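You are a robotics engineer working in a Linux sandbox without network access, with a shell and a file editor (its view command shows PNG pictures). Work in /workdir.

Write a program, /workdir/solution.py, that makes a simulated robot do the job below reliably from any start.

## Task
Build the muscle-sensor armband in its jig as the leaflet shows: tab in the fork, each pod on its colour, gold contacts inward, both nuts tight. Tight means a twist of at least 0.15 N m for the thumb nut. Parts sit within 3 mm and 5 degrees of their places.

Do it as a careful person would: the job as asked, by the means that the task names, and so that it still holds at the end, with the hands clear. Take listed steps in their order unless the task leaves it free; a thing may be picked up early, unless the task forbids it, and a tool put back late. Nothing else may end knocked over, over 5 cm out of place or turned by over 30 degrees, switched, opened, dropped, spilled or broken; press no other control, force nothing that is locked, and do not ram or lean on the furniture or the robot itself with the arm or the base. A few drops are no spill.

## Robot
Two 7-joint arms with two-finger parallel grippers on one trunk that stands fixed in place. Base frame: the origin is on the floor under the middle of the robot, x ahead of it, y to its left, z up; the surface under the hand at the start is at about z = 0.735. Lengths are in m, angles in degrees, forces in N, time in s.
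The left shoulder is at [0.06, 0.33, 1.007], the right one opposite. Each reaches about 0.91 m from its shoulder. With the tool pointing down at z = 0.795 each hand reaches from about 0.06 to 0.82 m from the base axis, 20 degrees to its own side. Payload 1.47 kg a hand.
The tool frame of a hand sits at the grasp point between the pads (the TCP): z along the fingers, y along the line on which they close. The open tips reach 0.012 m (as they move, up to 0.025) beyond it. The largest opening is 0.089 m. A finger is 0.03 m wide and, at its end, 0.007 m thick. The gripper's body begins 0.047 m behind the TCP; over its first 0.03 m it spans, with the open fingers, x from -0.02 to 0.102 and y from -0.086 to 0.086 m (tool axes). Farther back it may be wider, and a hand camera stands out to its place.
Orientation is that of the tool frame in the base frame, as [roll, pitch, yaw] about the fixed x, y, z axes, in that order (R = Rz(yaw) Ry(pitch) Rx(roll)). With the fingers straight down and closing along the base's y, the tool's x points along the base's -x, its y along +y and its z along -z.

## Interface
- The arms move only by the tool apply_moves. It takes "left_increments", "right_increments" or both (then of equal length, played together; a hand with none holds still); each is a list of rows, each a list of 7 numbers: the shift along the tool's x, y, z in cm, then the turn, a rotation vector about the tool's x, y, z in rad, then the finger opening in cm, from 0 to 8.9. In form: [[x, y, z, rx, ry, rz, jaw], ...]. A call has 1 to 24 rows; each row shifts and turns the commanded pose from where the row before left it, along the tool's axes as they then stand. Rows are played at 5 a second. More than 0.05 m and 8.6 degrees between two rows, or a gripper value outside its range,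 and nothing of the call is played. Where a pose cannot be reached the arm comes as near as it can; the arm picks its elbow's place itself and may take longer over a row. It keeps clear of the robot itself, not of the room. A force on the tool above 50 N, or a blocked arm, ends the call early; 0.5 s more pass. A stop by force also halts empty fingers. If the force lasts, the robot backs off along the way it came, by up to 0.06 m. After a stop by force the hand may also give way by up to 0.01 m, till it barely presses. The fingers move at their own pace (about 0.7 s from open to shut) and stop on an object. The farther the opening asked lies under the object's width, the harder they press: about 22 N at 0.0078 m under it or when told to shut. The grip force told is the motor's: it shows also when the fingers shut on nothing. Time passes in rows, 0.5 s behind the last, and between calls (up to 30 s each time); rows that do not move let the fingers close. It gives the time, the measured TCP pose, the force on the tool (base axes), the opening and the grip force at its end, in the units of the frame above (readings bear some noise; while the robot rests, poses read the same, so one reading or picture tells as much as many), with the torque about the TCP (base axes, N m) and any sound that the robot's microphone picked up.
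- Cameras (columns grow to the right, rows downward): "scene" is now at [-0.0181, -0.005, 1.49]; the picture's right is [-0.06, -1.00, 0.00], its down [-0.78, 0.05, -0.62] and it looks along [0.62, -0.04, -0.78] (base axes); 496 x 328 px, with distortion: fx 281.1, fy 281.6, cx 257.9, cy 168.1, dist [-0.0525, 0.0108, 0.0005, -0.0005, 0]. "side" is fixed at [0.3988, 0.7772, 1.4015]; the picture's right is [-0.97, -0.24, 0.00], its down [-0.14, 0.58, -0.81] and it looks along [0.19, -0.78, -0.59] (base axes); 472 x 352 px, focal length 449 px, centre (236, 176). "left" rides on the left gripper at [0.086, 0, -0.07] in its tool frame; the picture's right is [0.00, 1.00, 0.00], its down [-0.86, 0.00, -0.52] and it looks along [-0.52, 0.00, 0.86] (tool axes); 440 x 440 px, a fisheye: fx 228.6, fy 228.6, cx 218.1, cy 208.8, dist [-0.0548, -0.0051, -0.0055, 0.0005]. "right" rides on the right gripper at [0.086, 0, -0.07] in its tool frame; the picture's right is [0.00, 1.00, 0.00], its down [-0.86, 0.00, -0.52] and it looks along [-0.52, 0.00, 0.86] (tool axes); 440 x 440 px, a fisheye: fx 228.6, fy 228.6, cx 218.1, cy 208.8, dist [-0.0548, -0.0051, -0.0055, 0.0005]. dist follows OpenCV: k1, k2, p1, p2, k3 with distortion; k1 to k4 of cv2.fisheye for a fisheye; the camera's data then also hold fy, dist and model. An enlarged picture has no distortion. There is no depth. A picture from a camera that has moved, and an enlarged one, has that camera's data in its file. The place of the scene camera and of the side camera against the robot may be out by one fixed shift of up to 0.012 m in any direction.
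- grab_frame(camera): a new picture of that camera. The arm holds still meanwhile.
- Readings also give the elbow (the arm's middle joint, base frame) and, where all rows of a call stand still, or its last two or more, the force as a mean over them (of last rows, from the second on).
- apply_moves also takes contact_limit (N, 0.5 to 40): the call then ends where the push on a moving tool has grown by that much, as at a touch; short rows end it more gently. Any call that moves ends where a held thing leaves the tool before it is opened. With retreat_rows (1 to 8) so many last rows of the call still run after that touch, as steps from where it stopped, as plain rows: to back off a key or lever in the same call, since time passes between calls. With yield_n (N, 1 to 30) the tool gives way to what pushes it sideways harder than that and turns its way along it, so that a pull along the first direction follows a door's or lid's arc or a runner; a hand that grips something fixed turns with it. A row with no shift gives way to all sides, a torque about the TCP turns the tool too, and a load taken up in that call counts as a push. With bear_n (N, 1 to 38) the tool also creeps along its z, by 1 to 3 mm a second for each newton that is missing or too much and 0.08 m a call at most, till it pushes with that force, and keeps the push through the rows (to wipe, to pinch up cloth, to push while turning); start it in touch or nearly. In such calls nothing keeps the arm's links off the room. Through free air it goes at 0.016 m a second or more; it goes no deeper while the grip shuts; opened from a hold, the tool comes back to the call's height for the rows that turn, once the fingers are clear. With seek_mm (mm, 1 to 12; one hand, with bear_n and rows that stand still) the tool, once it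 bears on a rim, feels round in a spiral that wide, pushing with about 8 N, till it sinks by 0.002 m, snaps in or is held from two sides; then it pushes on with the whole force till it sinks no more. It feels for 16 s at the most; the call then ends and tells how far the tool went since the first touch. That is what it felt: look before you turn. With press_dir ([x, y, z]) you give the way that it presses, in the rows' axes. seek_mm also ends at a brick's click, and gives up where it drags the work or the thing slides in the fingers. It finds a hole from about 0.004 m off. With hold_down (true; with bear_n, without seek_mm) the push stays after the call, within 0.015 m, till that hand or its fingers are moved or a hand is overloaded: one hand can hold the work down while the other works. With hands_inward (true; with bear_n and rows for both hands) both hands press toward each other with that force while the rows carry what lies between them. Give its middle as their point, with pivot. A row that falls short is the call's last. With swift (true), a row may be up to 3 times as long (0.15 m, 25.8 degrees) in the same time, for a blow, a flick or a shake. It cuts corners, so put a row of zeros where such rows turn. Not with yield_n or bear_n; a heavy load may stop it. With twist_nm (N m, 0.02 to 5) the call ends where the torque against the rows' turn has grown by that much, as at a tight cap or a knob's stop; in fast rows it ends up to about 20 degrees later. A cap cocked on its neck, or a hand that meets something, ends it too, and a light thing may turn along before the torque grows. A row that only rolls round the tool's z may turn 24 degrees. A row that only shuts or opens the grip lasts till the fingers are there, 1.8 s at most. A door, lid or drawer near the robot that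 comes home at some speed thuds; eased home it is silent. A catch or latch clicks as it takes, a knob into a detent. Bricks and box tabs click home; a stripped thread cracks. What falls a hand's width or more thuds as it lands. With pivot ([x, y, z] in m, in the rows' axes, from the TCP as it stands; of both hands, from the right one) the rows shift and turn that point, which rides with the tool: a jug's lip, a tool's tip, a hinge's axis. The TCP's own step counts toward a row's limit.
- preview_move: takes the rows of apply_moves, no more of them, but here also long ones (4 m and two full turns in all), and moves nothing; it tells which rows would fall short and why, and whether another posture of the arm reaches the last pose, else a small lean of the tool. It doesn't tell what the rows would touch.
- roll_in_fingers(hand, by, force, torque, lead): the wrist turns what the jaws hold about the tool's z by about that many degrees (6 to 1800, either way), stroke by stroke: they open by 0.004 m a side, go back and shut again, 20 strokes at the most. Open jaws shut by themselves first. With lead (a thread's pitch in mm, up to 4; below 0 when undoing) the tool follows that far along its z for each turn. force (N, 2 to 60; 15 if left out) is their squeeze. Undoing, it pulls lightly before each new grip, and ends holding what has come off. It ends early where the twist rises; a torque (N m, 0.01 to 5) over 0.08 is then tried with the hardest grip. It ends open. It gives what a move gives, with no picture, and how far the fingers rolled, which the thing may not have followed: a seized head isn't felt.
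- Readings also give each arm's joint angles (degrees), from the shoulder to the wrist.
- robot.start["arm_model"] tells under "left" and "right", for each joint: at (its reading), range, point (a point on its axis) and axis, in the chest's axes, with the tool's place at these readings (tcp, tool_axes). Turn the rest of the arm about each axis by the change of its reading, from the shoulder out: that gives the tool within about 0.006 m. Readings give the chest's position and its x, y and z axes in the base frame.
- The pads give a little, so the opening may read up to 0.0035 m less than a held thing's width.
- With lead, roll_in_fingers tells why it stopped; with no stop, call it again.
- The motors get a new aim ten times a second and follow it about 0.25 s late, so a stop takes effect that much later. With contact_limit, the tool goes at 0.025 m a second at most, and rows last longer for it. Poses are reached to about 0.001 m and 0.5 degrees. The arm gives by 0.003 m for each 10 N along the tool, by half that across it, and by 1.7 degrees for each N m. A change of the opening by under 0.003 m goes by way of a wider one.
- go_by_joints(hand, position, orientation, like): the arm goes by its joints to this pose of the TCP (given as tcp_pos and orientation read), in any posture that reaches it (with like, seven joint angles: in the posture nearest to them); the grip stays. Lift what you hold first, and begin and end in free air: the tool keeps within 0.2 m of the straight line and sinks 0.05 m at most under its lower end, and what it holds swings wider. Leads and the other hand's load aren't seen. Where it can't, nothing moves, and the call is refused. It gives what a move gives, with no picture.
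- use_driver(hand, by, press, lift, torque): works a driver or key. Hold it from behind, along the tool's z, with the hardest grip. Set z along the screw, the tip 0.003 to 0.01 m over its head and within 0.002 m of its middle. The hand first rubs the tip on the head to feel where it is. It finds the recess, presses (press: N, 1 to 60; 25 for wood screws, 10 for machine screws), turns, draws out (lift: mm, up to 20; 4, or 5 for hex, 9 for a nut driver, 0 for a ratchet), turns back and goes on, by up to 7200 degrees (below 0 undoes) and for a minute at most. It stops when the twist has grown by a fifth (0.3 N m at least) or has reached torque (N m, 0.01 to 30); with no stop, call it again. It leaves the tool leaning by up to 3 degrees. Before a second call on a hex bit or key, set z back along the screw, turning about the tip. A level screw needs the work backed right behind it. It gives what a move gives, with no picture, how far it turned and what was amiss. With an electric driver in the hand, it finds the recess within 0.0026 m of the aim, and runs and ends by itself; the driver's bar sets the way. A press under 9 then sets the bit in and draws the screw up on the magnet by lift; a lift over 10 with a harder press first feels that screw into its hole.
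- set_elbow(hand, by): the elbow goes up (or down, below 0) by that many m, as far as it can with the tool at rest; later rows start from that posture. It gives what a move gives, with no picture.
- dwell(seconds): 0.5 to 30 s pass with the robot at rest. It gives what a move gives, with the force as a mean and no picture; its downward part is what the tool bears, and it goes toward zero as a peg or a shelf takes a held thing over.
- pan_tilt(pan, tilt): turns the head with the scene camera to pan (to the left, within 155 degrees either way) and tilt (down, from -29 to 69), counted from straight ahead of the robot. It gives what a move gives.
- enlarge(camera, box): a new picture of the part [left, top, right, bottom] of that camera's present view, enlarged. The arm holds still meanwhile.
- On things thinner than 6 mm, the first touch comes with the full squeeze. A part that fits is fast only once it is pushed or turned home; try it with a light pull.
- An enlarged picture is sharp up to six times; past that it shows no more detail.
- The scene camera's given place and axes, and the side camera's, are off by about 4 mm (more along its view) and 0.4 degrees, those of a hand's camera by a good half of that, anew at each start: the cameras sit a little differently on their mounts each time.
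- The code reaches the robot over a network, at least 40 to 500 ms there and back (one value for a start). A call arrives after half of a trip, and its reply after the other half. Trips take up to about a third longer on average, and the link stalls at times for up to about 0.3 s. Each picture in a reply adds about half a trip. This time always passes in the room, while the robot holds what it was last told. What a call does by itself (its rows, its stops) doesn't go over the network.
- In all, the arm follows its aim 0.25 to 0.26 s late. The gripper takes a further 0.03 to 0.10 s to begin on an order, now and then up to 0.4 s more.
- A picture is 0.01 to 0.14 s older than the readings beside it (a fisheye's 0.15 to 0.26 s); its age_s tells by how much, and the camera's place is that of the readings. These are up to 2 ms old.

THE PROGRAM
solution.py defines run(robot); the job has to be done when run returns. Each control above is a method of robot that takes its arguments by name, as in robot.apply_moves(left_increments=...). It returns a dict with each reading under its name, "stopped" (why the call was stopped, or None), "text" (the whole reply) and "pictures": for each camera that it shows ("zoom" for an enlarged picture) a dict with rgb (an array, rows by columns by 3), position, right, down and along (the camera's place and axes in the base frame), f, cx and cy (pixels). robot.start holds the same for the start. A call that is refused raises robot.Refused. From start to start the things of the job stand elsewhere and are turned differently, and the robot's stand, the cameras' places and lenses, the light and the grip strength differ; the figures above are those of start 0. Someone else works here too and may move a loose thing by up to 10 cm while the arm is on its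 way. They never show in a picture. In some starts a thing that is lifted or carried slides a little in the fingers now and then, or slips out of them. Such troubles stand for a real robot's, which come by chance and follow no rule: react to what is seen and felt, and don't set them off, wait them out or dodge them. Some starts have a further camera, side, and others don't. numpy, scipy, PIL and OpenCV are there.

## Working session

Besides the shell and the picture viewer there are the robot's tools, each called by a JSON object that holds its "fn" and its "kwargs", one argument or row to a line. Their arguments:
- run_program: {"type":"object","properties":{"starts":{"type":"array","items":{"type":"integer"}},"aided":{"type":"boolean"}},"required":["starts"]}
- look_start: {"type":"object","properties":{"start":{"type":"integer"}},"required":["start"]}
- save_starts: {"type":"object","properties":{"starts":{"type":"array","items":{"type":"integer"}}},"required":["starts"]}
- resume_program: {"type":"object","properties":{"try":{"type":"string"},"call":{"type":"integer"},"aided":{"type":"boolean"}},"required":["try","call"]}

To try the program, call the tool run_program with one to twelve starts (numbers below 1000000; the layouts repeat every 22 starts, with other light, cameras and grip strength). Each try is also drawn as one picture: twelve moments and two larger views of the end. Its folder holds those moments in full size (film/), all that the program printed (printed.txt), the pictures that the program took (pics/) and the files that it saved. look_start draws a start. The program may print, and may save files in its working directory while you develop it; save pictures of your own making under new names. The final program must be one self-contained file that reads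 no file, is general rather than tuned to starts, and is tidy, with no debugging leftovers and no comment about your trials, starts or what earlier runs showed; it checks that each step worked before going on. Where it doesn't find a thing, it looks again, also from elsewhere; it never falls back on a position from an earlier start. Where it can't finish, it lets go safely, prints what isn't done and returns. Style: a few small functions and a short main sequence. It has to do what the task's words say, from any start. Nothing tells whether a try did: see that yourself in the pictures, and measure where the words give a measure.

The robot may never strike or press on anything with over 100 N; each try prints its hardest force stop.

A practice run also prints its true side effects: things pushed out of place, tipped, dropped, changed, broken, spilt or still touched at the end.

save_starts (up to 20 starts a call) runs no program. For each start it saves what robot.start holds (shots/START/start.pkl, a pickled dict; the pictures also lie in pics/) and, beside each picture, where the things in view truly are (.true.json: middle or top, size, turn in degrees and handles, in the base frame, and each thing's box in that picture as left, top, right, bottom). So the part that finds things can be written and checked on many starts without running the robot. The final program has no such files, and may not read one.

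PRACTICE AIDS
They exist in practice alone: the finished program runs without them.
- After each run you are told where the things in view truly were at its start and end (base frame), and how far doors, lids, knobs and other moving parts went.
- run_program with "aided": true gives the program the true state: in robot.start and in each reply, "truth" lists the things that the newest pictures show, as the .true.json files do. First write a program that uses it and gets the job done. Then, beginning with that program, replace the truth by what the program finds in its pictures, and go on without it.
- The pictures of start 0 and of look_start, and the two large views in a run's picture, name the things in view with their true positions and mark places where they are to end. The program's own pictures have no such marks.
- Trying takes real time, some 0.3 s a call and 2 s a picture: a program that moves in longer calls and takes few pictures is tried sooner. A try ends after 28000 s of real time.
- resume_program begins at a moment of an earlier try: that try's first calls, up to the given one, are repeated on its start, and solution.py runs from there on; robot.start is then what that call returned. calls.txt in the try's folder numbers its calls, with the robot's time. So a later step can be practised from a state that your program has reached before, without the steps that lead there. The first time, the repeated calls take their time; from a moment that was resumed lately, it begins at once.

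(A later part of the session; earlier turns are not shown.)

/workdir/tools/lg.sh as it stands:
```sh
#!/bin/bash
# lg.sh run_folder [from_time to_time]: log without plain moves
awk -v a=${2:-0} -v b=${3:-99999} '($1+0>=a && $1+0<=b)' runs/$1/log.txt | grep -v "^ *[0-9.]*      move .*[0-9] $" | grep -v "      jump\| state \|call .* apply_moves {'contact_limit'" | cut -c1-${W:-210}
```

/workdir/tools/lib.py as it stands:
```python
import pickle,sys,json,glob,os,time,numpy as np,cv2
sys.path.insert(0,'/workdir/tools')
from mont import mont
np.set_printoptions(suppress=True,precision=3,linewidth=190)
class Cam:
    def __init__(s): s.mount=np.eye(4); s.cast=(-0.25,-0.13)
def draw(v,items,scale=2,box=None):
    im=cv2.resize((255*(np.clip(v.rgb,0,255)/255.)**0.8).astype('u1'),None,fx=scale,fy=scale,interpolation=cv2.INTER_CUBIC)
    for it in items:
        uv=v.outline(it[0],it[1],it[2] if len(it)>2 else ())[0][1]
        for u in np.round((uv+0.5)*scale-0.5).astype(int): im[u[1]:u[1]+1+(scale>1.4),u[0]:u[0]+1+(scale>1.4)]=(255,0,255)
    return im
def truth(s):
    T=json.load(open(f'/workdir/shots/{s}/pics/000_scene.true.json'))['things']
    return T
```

```bash
cd /workdir; W=250 tools/lg.sh 016_start3 0 1300 | grep -v " plan "
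```

```text
  60.6 calibrate left (657.7 103.3 735.0|yaw -90.0 tilt 0.0) mount [ 1.3 -0.3 -0.4] [-0.03, -0.14, 0.01] [('o001', '0.62'), ('o002', '0.56'), ('o003', '0.43'), ('o004', '0.40'), ('o005', '0.63'), ('o006', '0.67')] leaflet (818.7 102.8 735.0|yaw -89.1
 101.0 calibrate right (657.7 103.3 735.0|yaw -90.0 tilt 0.0) mount [ 2.8  1.4 -3. ] [-0.07, -0.12, -0.13] [('o007', '0.47'), ('o008', '0.50'), ('o009', '0.53'), ('o010', '0.49')] leaflet (816.5 101.2 735.0|yaw -89.2 tilt 0.5)
 107.4 survey o011 real 176 total 361
 107.4   found pod ring 0.85 (612.1 305.3 735.0|yaw 0.1 tilt 0.0)
 107.4   found green pod 0.78 (569.1 486.7 735.0|yaw 39.5 tilt 0.0)
 107.4   found yellow pod 0.67 (743.4 71.8 735.0|yaw 15.8 tilt 0.0)
 107.4   found orange pod 0.78 (640.2 -297.2 735.0|yaw 136.3 tilt 0.0)
 107.4   found red pod 0.65 (777.1 127.3 735.0|yaw -100.7 tilt 0.0)
 107.4   found black pod 0.78 (472.8 45.7 735.0|yaw 81.3 tilt 0.0)
 107.4   found white pod 0.58 (582.1 40.0 744.0|yaw -174.3 tilt 90.0)
 107.4   found purple pod 0.77 (499.9 302.5 735.0|yaw -150.2 tilt 0.0)
 107.4   found blue pod 0.83 (436.2 -3.5 735.0|yaw 109.7 tilt 0.0)
 107.4   found top ring 0.91 (499.2 -119.2 735.0|yaw 90.2 tilt 0.0)
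 107.4   found first nut 0.88 (608.4 -58.2 735.0|yaw -76.2 tilt 0.0)
 107.4   found second nut 0.84 (773.8 -244.7 735.0|yaw -135.1 tilt 0.0)
 107.4 TRANSFER white pod aside (582.1 40.0 744.0|yaw -174.3 tilt 90.0)
 150.8   inspect white pod False o012 g0.35 m57 g0.37 m63 g0.39 m64 g0.52 m70 (572.0 47.0 739.1|yaw 178.7 tilt 86.1) d[-10.1   7.   -4.9] r[  4.8 -19.   -6.2] truth-mid [  6.1 -41.   29. ] tilt 0 yaw 158.0 real 44
 150.8 TROUBLE the white pod is no longer there
 150.8 CLEAR the white pod is no longer there
 185.2 survey o013 real 98 total 579
 185.2   found white pod 0.57 (825.5 703.4 748.0|yaw -137.9 tilt 90.0)
 185.2 TRANSFER yellow pod aside (743.4 71.8 735.0|yaw 15.8 tilt 0.0)
 245.5   inspect yellow pod True o014 g0.82 m80 g0.86 m90 (729.6 69.8 741.8|yaw -163.4 tilt 0.2) d[-13.7  -2.1   6.8] r[   0.3   -0.1 -179.2] truth-mid [ 2.5 -0.8  1.2] tilt 0 yaw 17.0 real 37
 266.4   measure yellow pod o015 g0.55 m34 (492.8 127.1 830.1|yaw -180.0 tilt 4.7) in tool d[ 3.  -0.6 -7.7] r[-0.7 -4.5 -0.2] truth-mid [-3.9 -0.4 -7. ] tilt 1 yaw 0.0
 276.5      move 94 left 2 {'step': 0.001, 'contact_limit': 4} (483.6 126.9 784.7|yaw 0.2 tilt 4.7) d[0.1 1.  9.7] r[ 0.3 -0.  -0. ] F [0.5, -0.7, 1.2] gap 16.8 23.4 ey 0.27 q3 -0 q7 31 STOP
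 276.5   lower: sunk 0.3 left 7.7 d[0.1 1.  7.7] r[ 0.3 -0.  -0. ]
 280.8   measure yellow pod o016 g0.68 m49 (486.8 127.3 816.4|yaw -179.8 tilt 2.9) in tool d[-3.8 -0.6  6.6] r[-0.5  2.9 -0.3] truth-mid [ 1.5 -0.4 -0.3] tilt 4 yaw 0.0
 291.6      move 100 left 2 {'step': 0.001, 'contact_limit': 4} (489.4 124.2 784.7|yaw 0.1 tilt 1.9) d[ 0.2 -0.6  2.4] r[-0.   0.1  0.1] F [0.0, 0.6, -0.2] gap 16.8 23.0 ey 0.27 q3 0 q7 29 STOP
 291.6   lower: sunk 7.6 left 0.4 d[ 0.2 -0.6  0.4] r[-0.   0.1  0.1]
 302.3   inspect yellow pod True o017 g0.82 m95 (490.3 127.3 734.9|yaw -180.0 tilt 0.1) d[ 0.3  1.3 -0.1] r[ 0.1 -0.   0. ] truth-mid [ 1.8 -2.3  0.1] tilt 0 yaw 0.0 real 16
 302.3 RESULT yellow pod not seated (490.3 127.3 734.9|yaw -180.0 tilt 0.1)
 310.5 survey o018 real 21 total 769
 310.5 TRANSFER pod ring seat (612.1 305.3 735.0|yaw 0.1 tilt 0.0)
 334.2   inspect pod ring True o019 g0.78 m805 (606.9 304.5 735.1|yaw -0.0 tilt 0.0) d[-5.2 -0.8  0.1] r[-0.   0.  -0.1] truth-mid [ 2.1 -9.5  0.1] tilt 0 yaw 0.0 real 26
 362.8   measure pod ring o020 g0.78 m603 (659.2 106.9 821.4|yaw -90.9 tilt 0.4) in tool d[-2.8 -2.2  0.3] r[-0.1 -0.4  1. ] truth-mid [-9.3 -2.7 -0.2] tilt 0 yaw -91.0
 375.9      move 133 left 2 {'step': 0.001, 'contact_limit': 4} (706.0 116.9 777.2|yaw -71.1 tilt 0.3) d[-1.3  0.3  8.1] r[ 0.2  0.2 -0. ] F [-1.4, 0.3, -1.3] gap 18.9 23.7 ey 0.25 q3 2 q7 -52 STOP
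 375.9   lower: sunk 7.9 left 6.1 d[-1.3  0.3  6.1] r[ 0.2  0.2 -0. ]
 378.8      move 134 left 1 {'step': 0.001, 'contact_limit': 12} (706.9 116.9 772.1|yaw -71.3 tilt 0.4) d[-0.4  0.3  4. ] r[ 0.2  0.6 -0.2] F [-5.9, 3.9, 6.1] gap 18.9 23.2 ey 0.25 q3 2 q7 -53 STOP
 378.8   pushed: left 1.0
 382.5      move 136 left 2 {'step': 0.015} (706.7 117.6 842.2|yaw -71.1 tilt 0.6) d[-0.6  0.4 -5. ] r[-0.3 -0.7  0.2] F [0.6, 0.4, 0.5] gap 24.2 0.1 ey 0.25 q3 2 q7 -52 STOP
 389.9   inspect pod ring True o021 g0.66 m676 (657.2 103.5 742.8|yaw -90.2 tilt 0.3) d[-0.6  0.2 -0.2] r[ 0.3  0.1 -0.3] truth-mid [-10.2  -3.3   0.4] tilt 0 yaw -90.0 real 20
 389.9 RESULT pod ring done (657.2 103.5 742.8|yaw -90.2 tilt 0.3)
 401.9 survey o022 real 25 total 919
 401.9 TRANSFER green pod seat (569.1 486.7 735.0|yaw 39.5 tilt 0.0)
 422.8   inspect green pod True o023 g0.82 m90 (563.9 485.4 734.9|yaw 37.7 tilt 0.1) d[-5.3 -1.3 -0.1] r[ 0.1 -0.  -1.8] truth-mid [ 3.2 -1.4  0.1] tilt 0 yaw -142.0 real 16
 443.2   measure green pod o024 g0.35 m-1 (686.3 147.4 820.2|yaw -36.6 tilt 2.3) in tool d[-2.1  0.4  2.5] r[-0.   2.5  0.5] truth-mid [ 3.6 -3.1  2.8] tilt 1 yaw 144.0
 454.1      move 167 left 2 {'step': 0.001, 'contact_limit': 4} (693.6 141.3 802.8|yaw -36.1 tilt 2.7) d[1.5 0.2 9.9] r[-0.2  0.1 -0.2] F [0.1, -0.3, 1.2] gap 16.8 20.2 ey 0.25 q3 1 q7 -18 STOP
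 454.1   lower: sunk 5.1 left 7.9 d[1.5 0.2 7.9] r[-0.2  0.1 -0.2]
 458.8      move 169 left 2 {'step': 0.001, 'contact_limit': 4} (692.0 142.0 802.7|yaw -36.0 tilt 2.7) d[0.6 0.9 9.8] r[-0.2  0.1 -0.1] F [0.2, -0.5, 0.8] gap 16.8 20.7 ey 0.25 q3 1 q7 -18 STOP
 458.8   lower: sunk 5.2 left 7.8 d[0.6 0.9 7.8] r[-0.2  0.1 -0.1]
 463.7      move 171 left 2 {'step': 0.001, 'contact_limit': 4} (691.8 140.9 802.9|yaw -36.1 tilt 2.7) d[ 0.4  0.8 10. ] r[-0.2  0.1 -0.2] F [0.3, 0.9, 0.6] gap 16.8 20.8 ey 0.26 q3 1 q7 -18 STOP
 463.7   lower: sunk 5.0 left 8.0 d[0.4 0.8 8. ] r[-0.2  0.1 -0.2]
 468.3      move 173 left 2 {'step': 0.001, 'contact_limit': 4} (692.6 139.6 802.9|yaw -36.1 tilt 2.7) d[ 0.7  0.2 10. ] r[-0.2  0.1 -0.2] F [-0.2, -0.3, 1.6] gap 16.8 20.9 ey 0.25 q3 1 q7 -18 STOP
 468.3   lower: sunk 5.0 left 8.0 d[0.7 0.2 8. ] r[-0.2  0.1 -0.2]
 472.9      move 175 left 2 {'step': 0.001, 'contact_limit': 4} (690.7 140.5 802.9|yaw -36.1 tilt 2.7) d[ 0.6 -0.4 10. ] r[-0.2  0.1 -0.2] F [-0.8, 0.4, 0.2] gap 16.8 21.1 ey 0.26 q3 1 q7 -18 STOP
 472.9   lower: sunk 5.0 left 8.0 d[ 0.6 -0.4  8. ] r[-0.2  0.1 -0.2]
 477.6      move 177 left 2 {'step': 0.001, 'contact_limit': 4} (691.7 144.1 803.0|yaw -36.1 tilt 2.7) d[ 0.3  1.  10.1] r[-0.2  0.1 -0.2] F [-1.0, -1.3, 1.4] gap 16.8 21.0 ey 0.26 q3 1 q7 -18 STOP
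 477.6   lower: sunk 4.9 left 8.1 d[0.3 1.  8.1] r[-0.2  0.1 -0.2]
 482.2      move 179 left 2 {'step': 0.001, 'contact_limit': 4} (689.6 142.6 803.0|yaw -36.1 tilt 2.4) d[-0.3  0.5 10.1] r[-0.3 -0.2 -0.2] F [-0.2, -0.2, 0.2] gap 16.8 20.7 ey 0.26 q3 1 q7 -18 STOP
 482.2   lower: sunk 4.9 left 8.1 d[-0.3  0.5  8.1] r[-0.3 -0.2 -0.2]
 487.1   measure green pod o025 g0.60 m50 (695.0 142.4 829.5|yaw -36.1 tilt 0.7) in tool d[ 7.5 -1.1 -6.7] r[ 0.2  1.  -0.3] truth-mid [-2.7 -1.4 -4.5] tilt 3 yaw 144.0
 496.7      move 186 left 2 {'step': 0.001, 'contact_limit': 4} (685.3 144.4 802.4|yaw -36.1 tilt 3.6) d[-0.5 -0.  15.4] r[ 0.2 -0.2  0.2] F [-0.1, 0.4, 0.7] gap 16.8 20.4 ey 0.26 q3 1 q7 -18 STOP
 496.7   lower: sunk -0.4 left 13.4 d[-0.5 -0.  13.4] r[ 0.2 -0.2  0.2]
 500.5   measure green pod o026 g0.84 m84 (683.5 149.9 818.2|yaw -36.0 tilt 1.8) in tool d[-4.7 -0.4  4.9] r[-0.7 -1.6  0. ] truth-mid [ 0.7 -4.5 -0.2] tilt 4 yaw 144.0
 512.6      move 192 left 2 {'step': 0.001, 'contact_limit': 4} (686.5 142.3 794.1|yaw -36.1 tilt 2.3) d[-1.5  0.8  2.2] r[0.1 0.  0.2] F [-1.3, -0.4, 0.2] gap 16.8 20.9 ey 0.26 q3 1 q7 -18 STOP
 512.6   lower: sunk 12.8 left 0.2 d[-1.5  0.8  0.2] r[0.1 0.  0.2]
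 512.6   pushed: left 0.2
 523.5   inspect green pod True o027 g0.76 m85 (686.5 146.9 744.2|yaw -36.3 tilt 0.2) d[-2.   0.6  0.5] r[-0.4  0.1 -0. ] truth-mid [-0.6 -3.9 -0.2] tilt 0 yaw 144.0 real 19
 523.5 RESULT green pod done (686.5 146.9 744.2|yaw -36.3 tilt 0.2)
 533.3 survey o028 real 22 total 1138
 533.3 TRANSFER yellow pod seat (490.3 127.3 734.9|yaw -180.0 tilt 0.1)
 558.5   inspect yellow pod True o029 g0.83 m93 (490.4 127.3 734.7|yaw -179.9 tilt 0.4) d[ 0.2  0.  -0.3] r[ 0.  -0.3  0.1] truth-mid [ 1.8 -2.3  0.3] tilt 0 yaw 0.0 real 15
 580.7   measure yellow pod o030 g0.87 m89 (707.4 119.0 823.5|yaw -72.4 tilt 1.6) in tool d[-0.7 -0.3 -1.1] r[-1.3  0.3 -0.1] truth-mid [-0.8  2.5  0.5] tilt 2 yaw 107.0
 588.2      move 224 left 2 {'step': 0.004, 'contact_limit': 4} (708.3 119.9 814.1|yaw 108.0 tilt 1.2) d[ 0.2 -0.5  8.9] r[-0.1 -0.1  0.2] F [-0.4, -0.9, 0.0] gap 16.9 22.9 ey 0.25 q3 -0 q7 125 STOP
 588.2   lower: sunk -8.9 left 21.9 d[ 0.2 -0.5 21.9] r[-0.1 -0.1  0.2]
 591.8   measure yellow pod o031 g0.86 m88 (708.4 119.1 820.8|yaw -72.0 tilt 0.5) in tool d[0.2 0.  0.2] r[ 0.2  0.4 -0. ] truth-mid [-0.5  2.1  0.2] tilt 1 yaw 108.0
 599.5      move 229 left 2 {'step': 0.004, 'contact_limit': 4} (708.8 119.6 813.9|yaw 108.0 tilt 1.2) d[ 1.2 -1.1  8.9] r[0.2 0.1 0.2] F [0.7, -0.1, 1.3] gap 16.9 22.4 ey 0.25 q3 -1 q7 125 STOP
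 599.5   lower: sunk -8.9 left 21.9 d[ 1.2 -1.1 21.9] r[0.2 0.1 0.2]
 603.3   measure yellow pod o032 g0.87 m87 (707.7 118.6 821.0|yaw -72.0 tilt 0.6) in tool d[-0.1 -0.4  0.7] r[ 0.3  0.1 -0. ] truth-mid [-0.9  2.6  1. ] tilt 1 yaw 108.0
 610.8      move 234 left 2 {'step': 0.004, 'contact_limit': 4} (709.0 121.0 814.1|yaw 107.5 tilt 1.2) d[ 1.3 -0.1  8.2] r[-0.3 -0.1 -0.2] F [0.0, -0.6, 0.5] gap 16.9 22.4 ey 0.25 q3 -1 q7 124 STOP
 610.8   lower: sunk -8.2 left 21.2 d[ 1.3 -0.1 21.2] r[-0.3 -0.1 -0.2]
 610.8 TROUBLE the yellow pod does not go down into its place
 610.8 CLEAR the yellow pod does not go down into its place
 626.1      move 238 left 1 {'step': 0.002, 'contact_limit': 3} (489.4 205.5 783.6|yaw 108.0 tilt 1.2) d[-0.7 -1.9 23.3] r[-0.2  0.   0.3] F [-1.2, 0.4, 0.3] gap 16.9 22.2 ey 0.29 q3 -2 q7 121 STOP
 633.5 survey o033 real 15 total 1293
 633.5   found yellow pod 0.77 (491.8 209.0 735.0|yaw -69.3 tilt 0.0)
 633.5 TRANSFER yellow pod seat (491.8 209.0 735.0|yaw -69.3 tilt 0.0)
 658.0   inspect yellow pod True o034 g0.82 m88 (491.0 209.5 735.0|yaw -71.8 tilt 0.1) d[-0.8  0.5  0. ] r[-0.1 -0.1 -2.6] truth-mid [-2.  -3.6 -0. ] tilt 0 yaw 108.0 real 18
 680.1    flipped yellow 0.55 40 -> 0.63 49
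 680.1   measure yellow pod o035 g0.55 m40 g0.63 m49 (708.6 123.9 874.5|yaw 108.1 tilt 3.5) in tool d[ -3.5  -2.2 -52.6] r[  -0.4 -176.4    0.7] truth-mid [-0.9 -5.3  2.5] tilt 2 yaw 108.0
 680.1 TROUBLE the yellow pod cannot be set down as it is held
 680.1 CLEAR the yellow pod cannot be set down as it is held
 697.0      move 266 left 1 {'step': 0.002, 'contact_limit': 3} (487.8 121.8 783.9|yaw -72.3 tilt 0.4) d[-0.6  0.5 23.8] r[ 0.1  0.  -0.1] F [0.0, 0.6, 0.9] gap 16.8 22.8 ey 0.27 q3 -0 q7 -46 STOP
 702.6 survey o036 real 21 total 1411
 702.6   found yellow pod 0.81 (492.8 123.1 735.0|yaw 107.3 tilt 0.0)
 702.6 TRANSFER yellow pod seat (492.8 123.1 735.0|yaw 107.3 tilt 0.0)
 738.3   inspect yellow pod True o037 g0.84 m99 (489.5 118.0 735.2|yaw -72.3 tilt 0.0) d[-3.3 -5.1  0.2] r[  -0.1    0.1 -179.5] truth-mid [-0.5  2.  -0.2] tilt 0 yaw 108.0 real 18
 760.0   measure yellow pod o038 g0.83 m86 (706.8 119.6 821.0|yaw -72.6 tilt 1.0) in tool d[ 0.1 -0.6  1. ] r[-0.4  0.8  0.4] truth-mid [-0.7  2.8  0. ] tilt 0 yaw 107.0
 770.8      move 293 left 2 {'step': 0.001, 'contact_limit': 4} (707.9 119.1 804.0|yaw 108.3 tilt 0.4) d[ 0.2 -1.  11.6] r[ 0.2 -0.2  0.2] F [0.6, -0.2, 0.2] gap 16.7 22.6 ey 0.25 q3 -0 q7 126 STOP
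 770.8   lower: sunk 3.4 left 9.6 d[ 0.2 -1.   9.6] r[ 0.2 -0.2  0.2]
 774.8      move 295 left 2 {'step': 0.001, 'contact_limit': 4} (707.8 121.3 803.9|yaw 108.3 tilt 0.4) d[ 0.3  0.5 11.5] r[ 0.2 -0.2  0.2] F [0.0, 0.4, 0.4] gap 16.7 22.1 ey 0.25 q3 -0 q7 126 STOP
 774.8   lower: sunk 3.5 left 9.5 d[0.3 0.5 9.5] r[ 0.2 -0.2  0.2]
 778.8      move 297 left 2 {'step': 0.001, 'contact_limit': 4} (706.7 119.7 803.9|yaw 108.3 tilt 0.4) d[ 0.5 -0.4 11.5] r[ 0.2 -0.2  0.2] F [-0.5, -0.3, 0.6] gap 16.7 22.0 ey 0.25 q3 -0 q7 126 STOP
 778.8   lower: sunk 3.5 left 9.5 d[ 0.5 -0.4  9.5] r[ 0.2 -0.2  0.2]
 782.7      move 299 left 2 {'step': 0.001, 'contact_limit': 4} (709.6 119.8 803.8|yaw 108.3 tilt 0.4) d[ 0.1 -0.3 11.4] r[ 0.2 -0.2  0.2] F [-0.1, 0.7, 0.7] gap 16.7 22.2 ey 0.25 q3 -1 q7 126 STOP
 782.7   lower: sunk 3.6 left 9.4 d[ 0.1 -0.3  9.4] r[ 0.2 -0.2  0.2]
 786.8      move 301 left 2 {'step': 0.001, 'contact_limit': 4} (706.7 121.0 804.0|yaw 108.3 tilt 0.4) d[ 0.7 -0.1 11.6] r[ 0.2 -0.2  0.2] F [-1.6, -0.9, 0.3] gap 16.7 22.3 ey 0.25 q3 -1 q7 126 STOP
 786.8   lower: sunk 3.4 left 9.6 d[ 0.7 -0.1  9.6] r[ 0.2 -0.2  0.2]
 790.9      move 303 left 2 {'step': 0.001, 'contact_limit': 4} (708.3 117.7 803.9|yaw 108.3 tilt 0.4) d[ 0.8 -0.1 11.5] r[ 0.2 -0.2  0.2] F [0.3, 0.5, 1.2] gap 16.7 22.7 ey 0.25 q3 -1 q7 126 STOP
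 790.9   lower: sunk 3.5 left 9.5 d[ 0.8 -0.1  9.5] r[ 0.2 -0.2  0.2]
 794.9      move 305 left 2 {'step': 0.001, 'contact_limit': 4} (709.1 121.4 804.0|yaw 108.3 tilt 0.4) d[-0.1 -0.4 11.6] r[ 0.2 -0.2  0.2] F [0.1, 0.8, 1.4] gap 16.7 22.1 ey 0.25 q3 -1 q7 125 STOP
 794.9   lower: sunk 3.4 left 9.6 d[-0.1 -0.4  9.6] r[ 0.2 -0.2  0.2]
 799.7   measure yellow pod o039 g0.83 m85 (707.8 119.3 821.4|yaw -72.0 tilt 0.8) in tool d[-0.3 -0.2  0.7] r[ 0.2  0.3 -0. ] truth-mid [-1.   2.9  0.6] tilt 1 yaw 108.0
 807.5      move 311 left 2 {'step': 0.004, 'contact_limit': 4} (706.9 121.3 814.3|yaw 108.3 tilt 1.0) d[-0.6  0.8  6.2] r[-0.1 -0.1  0.2] F [0.1, 0.1, -0.2] gap 16.7 21.8 ey 0.25 q3 -1 q7 125 STOP
 807.5   lower: sunk -6.2 left 19.2 d[-0.6  0.8 19.2] r[-0.1 -0.1  0.2]
 811.3   measure yellow pod o040 g0.82 m85 (707.1 120.7 821.4|yaw -72.0 tilt 0.1) in tool d[ 0.3 -0.1 -0.1] r[ 0.1  0.  -0. ] truth-mid [-0.2  2.4  0.6] tilt 1 yaw 108.0
 819.0      move 316 left 2 {'step': 0.004, 'contact_limit': 4} (707.0 121.3 814.3|yaw 108.3 tilt 1.0) d[-0.5  1.   6.3] r[-0.1 -0.   0.2] F [-0.1, -0.5, -0.6] gap 16.7 22.6 ey 0.25 q3 -2 q7 125 STOP
 819.0   lower: sunk -6.3 left 19.3 d[-0.5  1.  19.3] r[-0.1 -0.   0.2]
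 819.0 TROUBLE the yellow pod does not go down into its place
 819.0 CLEAR the yellow pod does not go down into its place
 834.3      move 320 left 1 {'step': 0.002, 'contact_limit': 3} (494.2 205.0 786.0|yaw 108.0 tilt 1.0) d[ 0.3 -1.6 25.7] r[-0.1  0.1 -0.1] F [-0.3, -0.2, 0.3] gap 16.7 22.2 ey 0.30 q3 -1 q7 122 STOP
 841.6 survey o041 real 16 total 1624
 841.6   found yellow pod 0.83 (497.5 209.5 735.0|yaw 109.4 tilt 0.0)
 841.6 TRANSFER yellow pod seat (497.5 209.5 735.0|yaw 109.4 tilt 0.0)
 871.8   inspect yellow pod True o042 g0.79 m83 (496.5 209.7 735.3|yaw -72.1 tilt 0.0) d[-1.   0.2  0.3] r[  0.   -0.  178.6] truth-mid [-2.5 -3.7 -0.3] tilt 0 yaw 108.0 real 18
 893.6   measure yellow pod o043 g0.49 m33 (708.6 119.8 819.8|yaw -72.4 tilt 2.3) in tool d[-0.5 -1.1  2.1] r[-0.4  2.3 -0. ] truth-mid [-0.3 -3.8  1.2] tilt 0 yaw 108.0
 904.2      move 347 left 2 {'step': 0.001, 'contact_limit': 4} (707.8 115.7 804.0|yaw -72.4 tilt 2.3) d[ 1.2 -0.2 10.4] r[-0.3 -0.2 -0.1] F [0.9, -0.5, 1.1] gap 16.9 22.7 ey 0.24 q3 2 q7 -52 STOP
 904.2   lower: sunk 4.6 left 8.4 d[ 1.2 -0.2  8.4] r[-0.3 -0.2 -0.1]
 908.8      move 349 left 2 {'step': 0.001, 'contact_limit': 4} (706.7 116.0 804.3|yaw -72.4 tilt 2.4) d[ 0.8  0.1 10.7] r[-0.2 -0.1 -0.1] F [0.2, 0.0, 0.1] gap 16.9 22.3 ey 0.25 q3 2 q7 -52 STOP
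 908.8   lower: sunk 4.3 left 8.7 d[0.8 0.1 8.7] r[-0.2 -0.1 -0.1]
 913.1      move 351 left 2 {'step': 0.001, 'contact_limit': 4} (705.4 116.1 801.9|yaw -72.4 tilt 2.4) d[0.  0.7 8.3] r[-0.2 -0.1 -0.1] F [0.0, 0.0, 0.4] gap 16.9 22.8 ey 0.25 q3 2 q7 -52 STOP
 913.1   lower: sunk 6.7 left 6.3 d[0.  0.7 6.3] r[-0.2 -0.1 -0.1]
 916.0   pushed: left -0.0
 926.5   inspect yellow pod True o044 g0.79 m85 (707.8 119.7 744.2|yaw -72.8 tilt 0.1) d[0.2 0.  0.6] r[-0.4 -0.1 -0.5] truth-mid [-2.8 -3.7 -0.2] tilt 0 yaw 107.0 real 20
 926.5 RESULT yellow pod done (707.8 119.7 744.2|yaw -72.8 tilt 0.1)
 936.5 survey o045 real 25 total 1770
 936.5 TRANSFER orange pod seat (640.2 -297.2 735.0|yaw 136.3 tilt 0.0)
 963.3   inspect orange pod True o046 g0.83 m83 (635.0 -301.6 735.3|yaw 136.3 tilt 0.2) d[-5.2 -4.5  0.3] r[-0.1 -0.2  0. ] truth-mid [ 3.1  1.6 -0.3] tilt 0 yaw -44.0 real 17
 988.9   measure orange pod o047 g0.51 m20 (705.6 86.4 818.1|yaw -108.1 tilt 4.3) in tool d[-1.1 -0.7  7.8] r[ 0.6  4.2 -0.2] truth-mid [-0.3  1.5  4.9] tilt 1 yaw 72.0
 999.2      move 385 right 2 {'step': 0.001, 'contact_limit': 4} (703.7 82.8 806.5|yaw 72.1 tilt 13.6) d[0.8 1.2 8.8] r[0.3 0.2 0.2] F [-0.4, 0.2, 0.8] gap 16.9 23.8 ey -0.18 q3 2 q7 -44 STOP
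 999.2   lower: sunk 6.2 left 6.8 d[0.8 1.2 6.8] r[0.3 0.2 0.2]
1002.3      move 386 right 1 {'step': 0.001, 'contact_limit': 12} (703.6 82.7 806.5|yaw 72.2 tilt 13.8) d[0.7 1.1 9.8] r[ 0.3 -0.1  0.3] F [0.4, 1.7, 0.0] gap 16.9 23.1 ey -0.18 q3 2 q7 -44 STOP
1002.3   pushed: left 6.8
1007.3      move 388 right 2 {'step': 0.001, 'contact_limit': 4} (703.2 81.3 806.4|yaw 72.2 tilt 13.7) d[0.5 0.5 8.7] r[ 0.2 -0.1  0.3] F [0.6, 0.8, 0.1] gap 16.9 23.7 ey -0.18 q3 2 q7 -44 STOP
1007.3   lower: sunk 6.3 left 6.7 d[0.5 0.5 6.7] r[ 0.2 -0.1  0.3]
1010.2      move 389 right 1 {'step': 0.001, 'contact_limit': 12} (704.8 82.1 806.3|yaw 71.8 tilt 13.9) d[2.1 1.3 9.6] r[ 0.4 -0.2 -0.2] F [-3.0, -0.6, 8.3] gap 16.9 23.0 ey -0.18 q3 2 q7 -44 STOP
1010.2   pushed: left 6.6
1011.7      move 390 right 2 {'step': 0.004, 'contact_limit': 4} (702.8 80.6 806.6|yaw 72.3 tilt 13.5) d[ 0.4 -0.2 -6.1] r[ 0.  -0.   0.4] F [1.5, 0.9, 3.4] gap 16.9 23.6 ey -0.18 q3 2 q7 -44 STOP
1011.7   lower: sunk 6.1 left 6.9 d[ 0.4 -0.2  6.9] r[ 0.  -0.   0.4]
1014.8      move 391 right 1 {'step': 0.001, 'contact_limit': 12} (701.9 80.5 806.5|yaw 72.2 tilt 13.2) d[-0.9 -0.1  9.8] r[-0.3  0.2 -0.1] F [0.5, 0.6, 0.7] gap 16.9 23.0 ey -0.18 q3 2 q7 -44 STOP
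1014.8   pushed: left 6.8
1020.2      move 393 right 2 {'step': 0.001, 'contact_limit': 4} (702.6 82.0 806.8|yaw 71.7 tilt 13.3) d[ 0.7 -0.3  9.1] r[-0.1  0.1 -0.2] F [-0.8, -0.7, 0.0] gap 16.9 23.2 ey -0.18 q3 2 q7 -43 STOP
1020.2   lower: sunk 5.9 left 7.1 d[ 0.7 -0.3  7.1] r[-0.1  0.1 -0.2]
1023.2      move 394 right 1 {'step': 0.001, 'contact_limit': 12} (703.6 82.4 806.4|yaw 71.9 tilt 13.6) d[1.7 0.1 9.7] r[ 0.1 -0.  -0. ] F [-3.4, -2.3, 11.1] gap 16.9 23.2 ey -0.18 q3 2 q7 -44 STOP
1023.2   pushed: left 6.7
1024.7      move 395 right 2 {'step': 0.004, 'contact_limit': 4} (702.1 81.8 806.5|yaw 71.7 tilt 13.5) d[ 0.7 -0.5 -6.2] r[-0.  -0.1 -0.3] F [0.7, -0.1, 4.4] gap 16.9 23.6 ey -0.18 q3 2 q7 -43 STOP
1024.7   lower: sunk 6.2 left 6.8 d[ 0.7 -0.5  6.8] r[-0.  -0.1 -0.3]
1027.8      move 396 right 1 {'step': 0.001, 'contact_limit': 12} (701.4 81.8 806.6|yaw 71.7 tilt 13.1) d[-0.7  0.   9.9] r[-0.3  0.2  0. ] F [0.4, 0.8, 2.1] gap 16.9 23.2 ey -0.18 q3 2 q7 -43 STOP
1027.8   pushed: left 6.9
1032.4      move 398 right 2 {'step': 0.001, 'contact_limit': 4} (703.5 80.6 806.7|yaw 72.2 tilt 12.9) d[-0.2  0.8  9. ] r[-0.5  0.4  0.3] F [-0.4, 0.1, 0.9] gap 16.9 23.0 ey -0.18 q3 2 q7 -44 STOP
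1032.4   lower: sunk 6.0 left 7.0 d[-0.2  0.8  7. ] r[-0.5  0.4  0.3]
1035.2      move 399 right 1 {'step': 0.001, 'contact_limit': 12} (705.0 80.8 806.5|yaw 72.2 tilt 13.3) d[1.3 1.  9.8] r[-0.2  0.1  0.3] F [-3.1, -1.8, 10.9] gap 16.9 23.4 ey -0.18 q3 2 q7 -44 STOP
1035.2   pushed: left 6.8
1036.8      move 400 right 2 {'step': 0.004, 'contact_limit': 4} (703.0 79.2 806.4|yaw 71.6 tilt 13.7) d[-0.2 -0.4 -6.3] r[ 0.2  0.  -0.3] F [1.2, 1.1, 2.4] gap 16.9 24.0 ey -0.18 q3 2 q7 -44 STOP
1036.8   lower: sunk 6.3 left 6.7 d[-0.2 -0.4  6.7] r[ 0.2  0.  -0.3]
1039.6      move 401 right 1 {'step': 0.001, 'contact_limit': 12} (704.0 79.9 806.2|yaw 71.7 tilt 13.9) d[1.  0.7 9.5] r[ 0.2 -0.1  0.1] F [-2.8, -2.8, 12.8] gap 16.9 23.0 ey -0.18 q3 2 q7 -44 STOP
1039.6   pushed: left 6.5
1041.8      move 402 right 2 {'step': 0.015} (702.4 79.8 868.4|yaw 71.6 tilt 13.1) d[ -1.6  -0.1 -13.7] r[-0.6  0.5 -0. ] F [0.2, -0.3, -0.3] gap 16.9 23.7 ey -0.19 q3 2 q7 -42 STOP
1045.0   measure orange pod o048 g0.55 m29 (707.0 85.4 824.1|yaw -108.6 tilt 2.4) in tool d[-0.6  1.   1.7] r[ 0.4 -0.5  0.2] truth-mid [-1.1  2.3  4.9] tilt 4 yaw 71.0
1051.8      move 407 right 2 {'step': 0.004, 'contact_limit': 4} (701.2 82.2 834.3|yaw 72.1 tilt 13.2) d[-1.2  0.1 20.4] r[0.1 0.1 0.1] F [0.5, 0.7, -1.6] gap 16.9 23.4 ey -0.19 q3 3 q7 -43 STOP
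1051.8   lower: sunk -20.4 left 33.4 d[-1.2  0.1 33.4] r[0.1 0.1 0.1]
1056.7   measure orange pod o049 g0.87 m75 (706.7 84.3 829.7|yaw -108.5 tilt 3.0) in tool d[ 1.   2.3 -3.3] r[-0.9 -4.3  0. ] truth-mid [-3.3  1.4  0.4] tilt 4 yaw 72.0
1063.8      move 413 right 2 {'step': 0.004, 'contact_limit': 4} (702.0 79.8 833.1|yaw 71.7 tilt 15.6) d[ 0.6  0.3 22.7] r[-0.2 -0.2 -0.1] F [0.2, -0.1, 0.0] gap 16.9 23.5 ey -0.19 q3 5 q7 -45 STOP
1063.8   lower: sunk -22.7 left 35.7 d[ 0.6  0.3 35.7] r[-0.2 -0.2 -0.1]
1063.8 TROUBLE the orange pod does not go down into its place
1063.8 CLEAR the orange pod does not go down into its place
1068.9      move 416 right 1 {'step': 0.002, 'contact_limit': 3} (483.5 118.8 880.1|yaw 71.8 tilt 15.6) d[ -0.4   0.3 116.8] r[-0.2 -0.1 -0. ] F [0.1, -0.4, 0.2] gap 7.4 0.0 ey -0.21 q3 1 q7 -34 STOP
1073.4 survey o050 real 16 total 1997
1073.4   found orange pod 0.79 (498.0 116.6 744.0|yaw -120.1 tilt 90.0)
1073.4 TRANSFER orange pod seat (498.0 116.6 744.0|yaw -120.1 tilt 90.0)
1099.2   inspect orange pod True o051 g0.93 m171 (495.0 116.7 742.4|yaw -120.3 tilt 89.9) d[-3.   0.2 -1.6] r[ 0.   0.1 -0.2] truth-mid [-0.7 -3.4  0.6] tilt 90 yaw 60.0 real 14
1128.2    flipped orange 0.64 92 -> 0.66 100
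1128.2   measure orange pod o052 g0.64 m92 g0.66 m100 (496.6 218.7 879.7|yaw -44.6 tilt 2.8) in tool d[-40.7  -1.8 -37.8] r[ 123.8   -0.4 -130.1] truth-mid [-2.6  0.1 -2.7] tilt 0 yaw -45.0
1138.2    flipped orange 0.81 146 -> 0.89 156
1138.2   measure orange pod o053 g0.81 m146 g0.89 m156 (474.7 237.7 850.9|yaw 45.0 tilt 87.5) in tool d[40.4  0.6 37. ] r[-123.6    1.4  130.6] truth-mid [ 0.2  1.4 -0. ] tilt 88 yaw -135.0
1150.5    flipped orange 0.72 129 -> 0.81 142
1150.5   measure orange pod o054 g0.72 m129 g0.81 m142 (496.5 218.1 875.3|yaw -90.0 tilt 2.8) in tool d[-38.4  -0.5 -33.7] r[-123.3    1.4  131.1] truth-mid [-1.2  1.1 -2.4] tilt 1 yaw -90.0
1162.8    flipped orange 0.81 141 -> 0.89 152
1162.8   measure orange pod o055 g0.81 m141 g0.89 m152 (474.0 237.7 850.4|yaw 45.0 tilt 85.1) in tool d[40.5  0.4 37. ] r[-125.4    1.7  128.9] truth-mid [ 0.   2.3 -0.8] tilt 87 yaw -135.0
1175.6   measure orange pod o056 g0.88 m154 (494.5 217.5 825.6|yaw 90.0 tilt 0.9) in tool d[-0.8 -0.1  0.4] r[-0.   1.  -0.1] truth-mid [-0.9  1.5 -1.6] tilt 2 yaw -90.0
1175.6 TROUBLE the orange pod does not get to its place
1175.6 CLEAR the orange pod does not get to its place
1189.9      move 465 left 1 {'step': 0.002, 'contact_limit': 3} (471.3 219.0 789.0|yaw 179.7 tilt 43.4) d[-2.3 -0.5 21.8] r[ 0.  -0.1 -0.1] F [-0.2, -0.7, 0.8] gap 25.9 23.2 ey 0.30 q3 -5 q7 -18 STOP
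1193.2      move 467 left 2 {'step': 0.015} (422.1 219.6 852.8|yaw 179.7 tilt 43.5) d[-3.5 -0.7 -1.4] r[ 0.1 -0.2 -0. ] F [0.7, -0.4, 0.5] gap 30.8 0.1 ey 0.34 q3 -4 q7 -43 STOP
1198.3 survey o057 real 14 total 2156
1198.3   found orange pod 0.88 (492.9 221.4 735.0|yaw 88.2 tilt 0.0)
1198.3 TRANSFER orange pod seat (492.9 221.4 735.0|yaw 88.2 tilt 0.0)
1226.2   inspect orange pod True o058 g0.71 m84 (492.6 221.6 734.9|yaw 89.6 tilt 0.2) d[-0.3  0.1 -0.1] r[-0.1 -0.2  1.4] truth-mid [-1.5 -2.6  0.1] tilt 0 yaw -90.0 real 13
1248.8   measure orange pod o059 g0.83 m83 (706.4 89.9 822.2|yaw -108.3 tilt 1.5) in tool d[ 2.5 -2.   0.3] r[1.3 0.6 0. ] truth-mid [1.1 1.5 0.8] tilt 1 yaw 72.0
1255.9      move 492 left 2 {'step': 0.004, 'contact_limit': 4} (706.8 84.6 814.4|yaw 71.7 tilt 1.0) d[-0.2 -0.   7.8] r[ 0.2 -0.1 -0.1] F [-0.8, -0.4, -0.4] gap 16.7 21.8 ey 0.23 q3 -0 q7 92 STOP
1255.9   lower: sunk -7.8 left 20.8 d[-0.2 -0.  20.8] r[ 0.2 -0.1 -0.1]
1259.4   measure orange pod o060 g0.84 m86 (706.8 86.1 822.2|yaw -108.4 tilt 0.4) in tool d[-0.2  0.3  0. ] r[-0.  -0.   0.1] truth-mid [1.1 2.  0.8] tilt 1 yaw 72.0
1269.8      move 498 left 2 {'step': 0.001, 'contact_limit': 4} (706.7 85.4 802.8|yaw 71.7 tilt 0.9) d[ 0.   0.5 10.9] r[ 0.1  0.2 -0.2] F [-0.3, 0.8, -0.6] gap 16.7 21.7 ey 0.23 q3 -0 q7 92 STOP
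1269.8   lower: sunk 4.1 left 8.9 d[0.  0.5 8.9] r[ 0.1  0.2 -0.2]
1274.3      move 500 left 2 {'step': 0.001, 'contact_limit': 4} (707.3 83.3 803.1|yaw 71.7 tilt 0.9) d[ 0.6 -0.6 11.2] r[ 0.1  0.2 -0.2] F [0.4, 0.4, 0.5] gap 16.7 21.9 ey 0.23 q3 -1 q7 92 STOP
1274.3   lower: sunk 3.8 left 9.2 d[ 0.6 -0.6  9.2] r[ 0.1  0.2 -0.2]
1278.4      move 502 left 2 {'step': 0.001, 'contact_limit': 4} (706.2 85.3 802.8|yaw 71.7 tilt 0.9) d[ 0.8  0.4 10.9] r[ 0.1  0.2 -0.2] F [0.5, 0.3, -0.6] gap 16.7 21.6 ey 0.23 q3 -1 q7 92 STOP
1278.4   lower: sunk 4.1 left 8.9 d[0.8 0.4 8.9] r[ 0.1  0.2 -0.2]
1282.7      move 504 left 2 {'step': 0.001, 'contact_limit': 4} (709.8 85.4 802.8|yaw 71.8 tilt 1.0) d[ 1.4 -0.3 10.9] r[ 0.1 -0.1 -0.1] F [-1.1, 0.0, -0.1] gap 16.7 21.5 ey 0.24 q3 -1 q7 92 STOP
1282.7   lower: sunk 4.1 left 8.9 d[ 1.4 -0.3  8.9] r[ 0.1 -0.1 -0.1]
1287.1      move 506 left 2 {'step': 0.001, 'contact_limit': 4} (705.7 84.3 803.2|yaw 71.8 tilt 1.0) d[ 0.8  0.1 11.3] r[ 0.1 -0.1 -0.1] F [0.7, 0.2, 0.4] gap 16.7 21.3 ey 0.23 q3 -1 q7 92 STOP
1287.1   lower: sunk 3.7 left 9.3 d[0.8 0.1 9.3] r[ 0.1 -0.1 -0.1]
1291.4      move 508 left 2 {'step': 0.001, 'contact_limit': 4} (707.9 86.5 802.9|yaw 71.7 tilt 1.2) d[ 0.5 -0.2 11. ] r[ 0.1 -0.2 -0.2] F [0.2, -0.1, -0.1] gap 16.7 22.0 ey 0.24 q3 -1 q7 92 STOP
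1291.4   lower: sunk 4.0 left 9.0 d[ 0.5 -0.2  9. ] r[ 0.1 -0.2 -0.2]
1295.9      move 510 left 2 {'step': 0.001, 'contact_limit': 4} (705.7 86.3 802.9|yaw 71.7 tilt 1.2) d[ 0.8 -0.1 11. ] r[ 0.1 -0.2 -0.2] F [-1.0, 0.5, 0.8] gap 16.7 21.9 ey 0.23 q3 -1 q7 92 STOP
1295.9   lower: sunk 4.0 left 9.0 d[ 0.8 -0.1  9. ] r[ 0.1 -0.2 -0.2]
```

```bash
cd /workdir; grep -h "calibrate" runs/01[136]_start[13]/log.txt runs/009_start3/log.txt | cut -c1-260; tail -3 runs/016_start1/log.txt | cut -c1-200;  tail -3 runs/016_start3/log.txt | cut -c1-200; grep "survey\|SEEK" runs/016_start3/log.txt | cut -c1-100 | tail -22; ls -la --time-style=full-iso runs/016_start1/log.txt runs/016_start3/log.txt runs/016_start1/o001* runs/016_start3/o001*; cat tools/fitlib.py; cat tools/raw.py
```

```text
  56.8 calibrate left (705.2 100.4 735.2|yaw -90.0 tilt 0.0) mount [-0.1 -2.1 -0.1] [0.05, -0.0, 0.04] [('o001', '0.65'), ('o002', '0.70'), ('o003', '0.62'), ('o004', '0.59'), ('o005', '0.57'), ('o006', '0.56')] leaflet (882.3 61.1 735.0|yaw -86.2 tilt 0.6)
  98.0 calibrate right (705.2 100.4 735.2|yaw -90.0 tilt 0.0) mount [-0.7  1.7 -7.6] [0.09, 0.06, -0.17] [('o007', '0.55'), ('o008', '0.60'), ('o009', '0.63'), ('o010', '0.52')] leaflet (863.5 53.6 735.2|yaw -86.3 tilt 0.6)
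  60.0 calibrate left (655.7 101.1 735.0|yaw -89.9 tilt 0.0) mount [ 3.2 -2.2 -1.3] [-0.04, -0.11, 0.0] [('o001', '0.73'), ('o002', '0.65'), ('o003', '0.58'), ('o004', '0.53'), ('o005', '0.57'), ('o006', '0.57')] leaflet (818.7 102.9 735.0|yaw -89.1 tilt 0.5)
 100.3 calibrate right (655.7 101.1 735.0|yaw -89.9 tilt 0.0) mount [-0.8  0.8 -3.1] [-0.08, 0.04, 0.07] [('o007', '0.53'), ('o008', '0.58'), ('o009', '0.57'), ('o010', '0.61')] leaflet (814.4 99.1 735.0|yaw -89.2 tilt 0.5)
  57.5 calibrate left (705.1 100.4 735.2|yaw -89.9 tilt 0.0) mount [-0.8 -3.  -0. ] [-0.13, 0.12, -0.04] [('o001', '0.68'), ('o002', '0.69'), ('o003', '0.44'), ('o004', '0.44'), ('o005', '0.70'), ('o006', '0.68')] leaflet (882.2 61.1 735.0|yaw -86.2 tilt 0.5)
  98.9 calibrate right (705.1 100.4 735.2|yaw -89.9 tilt 0.0) mount [-0.5  2.1 -8.3] [0.08, 0.07, 0.04] [('o007', '0.64'), ('o008', '0.66'), ('o009', '0.42'), ('o010', '0.58')] leaflet (863.4 54.0 735.1|yaw -86.1 tilt 0.5)
  60.6 calibrate left (657.7 103.3 735.0|yaw -90.0 tilt 0.0) mount [ 1.3 -0.3 -0.4] [-0.03, -0.14, 0.01] [('o001', '0.62'), ('o002', '0.56'), ('o003', '0.43'), ('o004', '0.40'), ('o005', '0.63'), ('o006', '0.67')] leaflet (818.7 102.8 735.0|yaw -89.1 tilt 0.5)
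 101.0 calibrate right (657.7 103.3 735.0|yaw -90.0 tilt 0.0) mount [ 2.8  1.4 -3. ] [-0.07, -0.12, -0.13] [('o007', '0.47'), ('o008', '0.50'), ('o009', '0.53'), ('o010', '0.49')] leaflet (816.5 101.2 735.0|yaw -89.2 tilt 0.5)
  53.2 calibrate left (655.8 101.0 735.0|yaw -89.8 tilt 0.0) mount [ 2.1 -2.8 -1.2] [-0.14, 0.1, -0.13] [('o001', np.float64(0.64)), ('o002', np.float64(0.51)), ('o003', np.float64(0.51)), ('o004', np.float64(0.6))] leaflet (818.7 102.9 735.0|yaw -89.1 tilt 0.
  84.2 calibrate right (655.8 101.0 735.0|yaw -89.8 tilt 0.0) mount [-0.3  0.6 -2.7] [-0.11, -0.06, -0.15] [('o005', np.float64(0.55)), ('o006', np.float64(0.63))] leaflet (818.7 102.9 735.0|yaw -89.1 tilt 0.5)
1852.0      jump 660 left (464.3 242.9 995.8|yaw -6.0 tilt 0.4) d[-0.3  0.6  0.3] r[ 0.2 -0.  -0.2] elbow [0.0504, 0.335, 1.3031] True
1853.8      jump 661 left (270.0 450.0 1020.0|yaw 0.0 tilt 0.0) d[-0.4  0.7 -0.4] r[-0.2 -0.2 -0. ] elbow [-0.1024, 0.2376, 1.2411] True
1853.8 END real 3742
4234.6      jump 1219 right (270.0 -330.0 1020.0|yaw 0.0 tilt 0.0) d[-0.3 -0.2  0. ] r[-0.1  0.  -0.1] elbow [-0.1544, -0.3271, 1.2142] True
4234.6 CLEAR None
4234.6 END real 8342
 401.9 survey o022 real 25 total 919
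 533.3 survey o028 real 22 total 1138
 633.5 survey o033 real 15 total 1293
 702.6 survey o036 real 21 total 1411
 841.6 survey o041 real 16 total 1624
 936.5 survey o045 real 25 total 1770
1073.4 survey o050 real 16 total 1997
1198.3 survey o057 real 14 total 2156
1358.7 survey o062 real 14 total 2453
1429.1 survey o065 real 15 total 2566
1532.9 survey o070 real 18 total 2791
1632.8 survey o075 real 19 total 3008
1734.4 survey o080 real 29 total 3259
1734.4 SEEK orange pod 0.3931067106576935 (377.8 628.4 744.0|yaw 122.6 tilt 90.0) [array([0.5, 0.1, 
2259.7 survey o090 real 23 total 4362
2259.7 SEEK orange pod 0.3977052819665531 (369.9 661.8 748.0|yaw 146.2 tilt 90.0) [array([0.5, 0.1, 
2739.7 survey o099 real 23 total 5348
2739.7 SEEK orange pod 0.3849416849075365 (372.0 663.7 748.0|yaw 133.5 tilt 90.0) [array([0.5, 0.1, 
3259.6 survey o109 real 23 total 6434
3259.6 SEEK orange pod 0.3704660352437792 (370.0 660.5 748.0|yaw 144.4 tilt 90.0) [array([0.5, 0.1, 
3771.1 survey o119 real 20 total 7372
3771.1 SEEK orange pod 0.3903618637510875 (372.0 663.0 748.0|yaw 141.3 tilt 90.0) [array([0.5, 0.1, 
-rw-r--r-- 1 agent agent  85367 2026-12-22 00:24:40.292413971 +0000 runs/016_start1/log.txt
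-rw-r--r-- 1 agent agent  28339 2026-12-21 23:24:17.503631774 +0000 runs/016_start1/o001_cal.jpg
-rw-r--r-- 1 agent agent 170672 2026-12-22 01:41:18.076572431 +0000 runs/016_start3/log.txt
-rw-r--r-- 1 agent agent  31049 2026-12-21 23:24:18.385800291 +0000 runs/016_start3/o001_cal.jpg
exec(open('tools/lib.py').read())
for f in sorted(glob.glob('src/*.py')): exec(open(f).read())
np.set_printoptions(precision=2)
SH={}
def shape_for(tag):
    name=tag.split('_',1)[1]
    if name not in SH: SH[name]={'pod ring':pod_ring_shape,'top ring':top_ring_shape}.get(name,nut_shape if 'nut' in name else lambda:pod_shape(name.split()[0]))()
    return SH[name]
def load(p):
    d=pickle.load(open(p,'rb')); c=Cam(); c.mount=d['mount']; d['V']=[View(c,v['told'],v['f'],v['centre'],v['rgb'].astype('f4'),v['hands']) for v in d['views']]; d['shape']=shape_for(d['tag']); return d
EYE=pose([0.086,0,-0.07],np.array([[0,1,0],[-0.8562,0,-0.5166],[-0.5166,0,0.8562]]).T)
def tool_of(v): return v.told@inv(EYE)
def dd(A,B): return np.r_[(A-B)[:3,3]*1000,np.degrees(rotvec(A[:3,:3]@B[:3,:3].T))]
exec(open('tools/fitlib.py').read())
ims=[]
for p in sys.argv[4:]:
    d=load(p)
    for v in d['V']: ims.append(draw(v,[],1))
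mont(ims,sys.argv[1],int(sys.argv[2]),float(sys.argv[3]),False)
```

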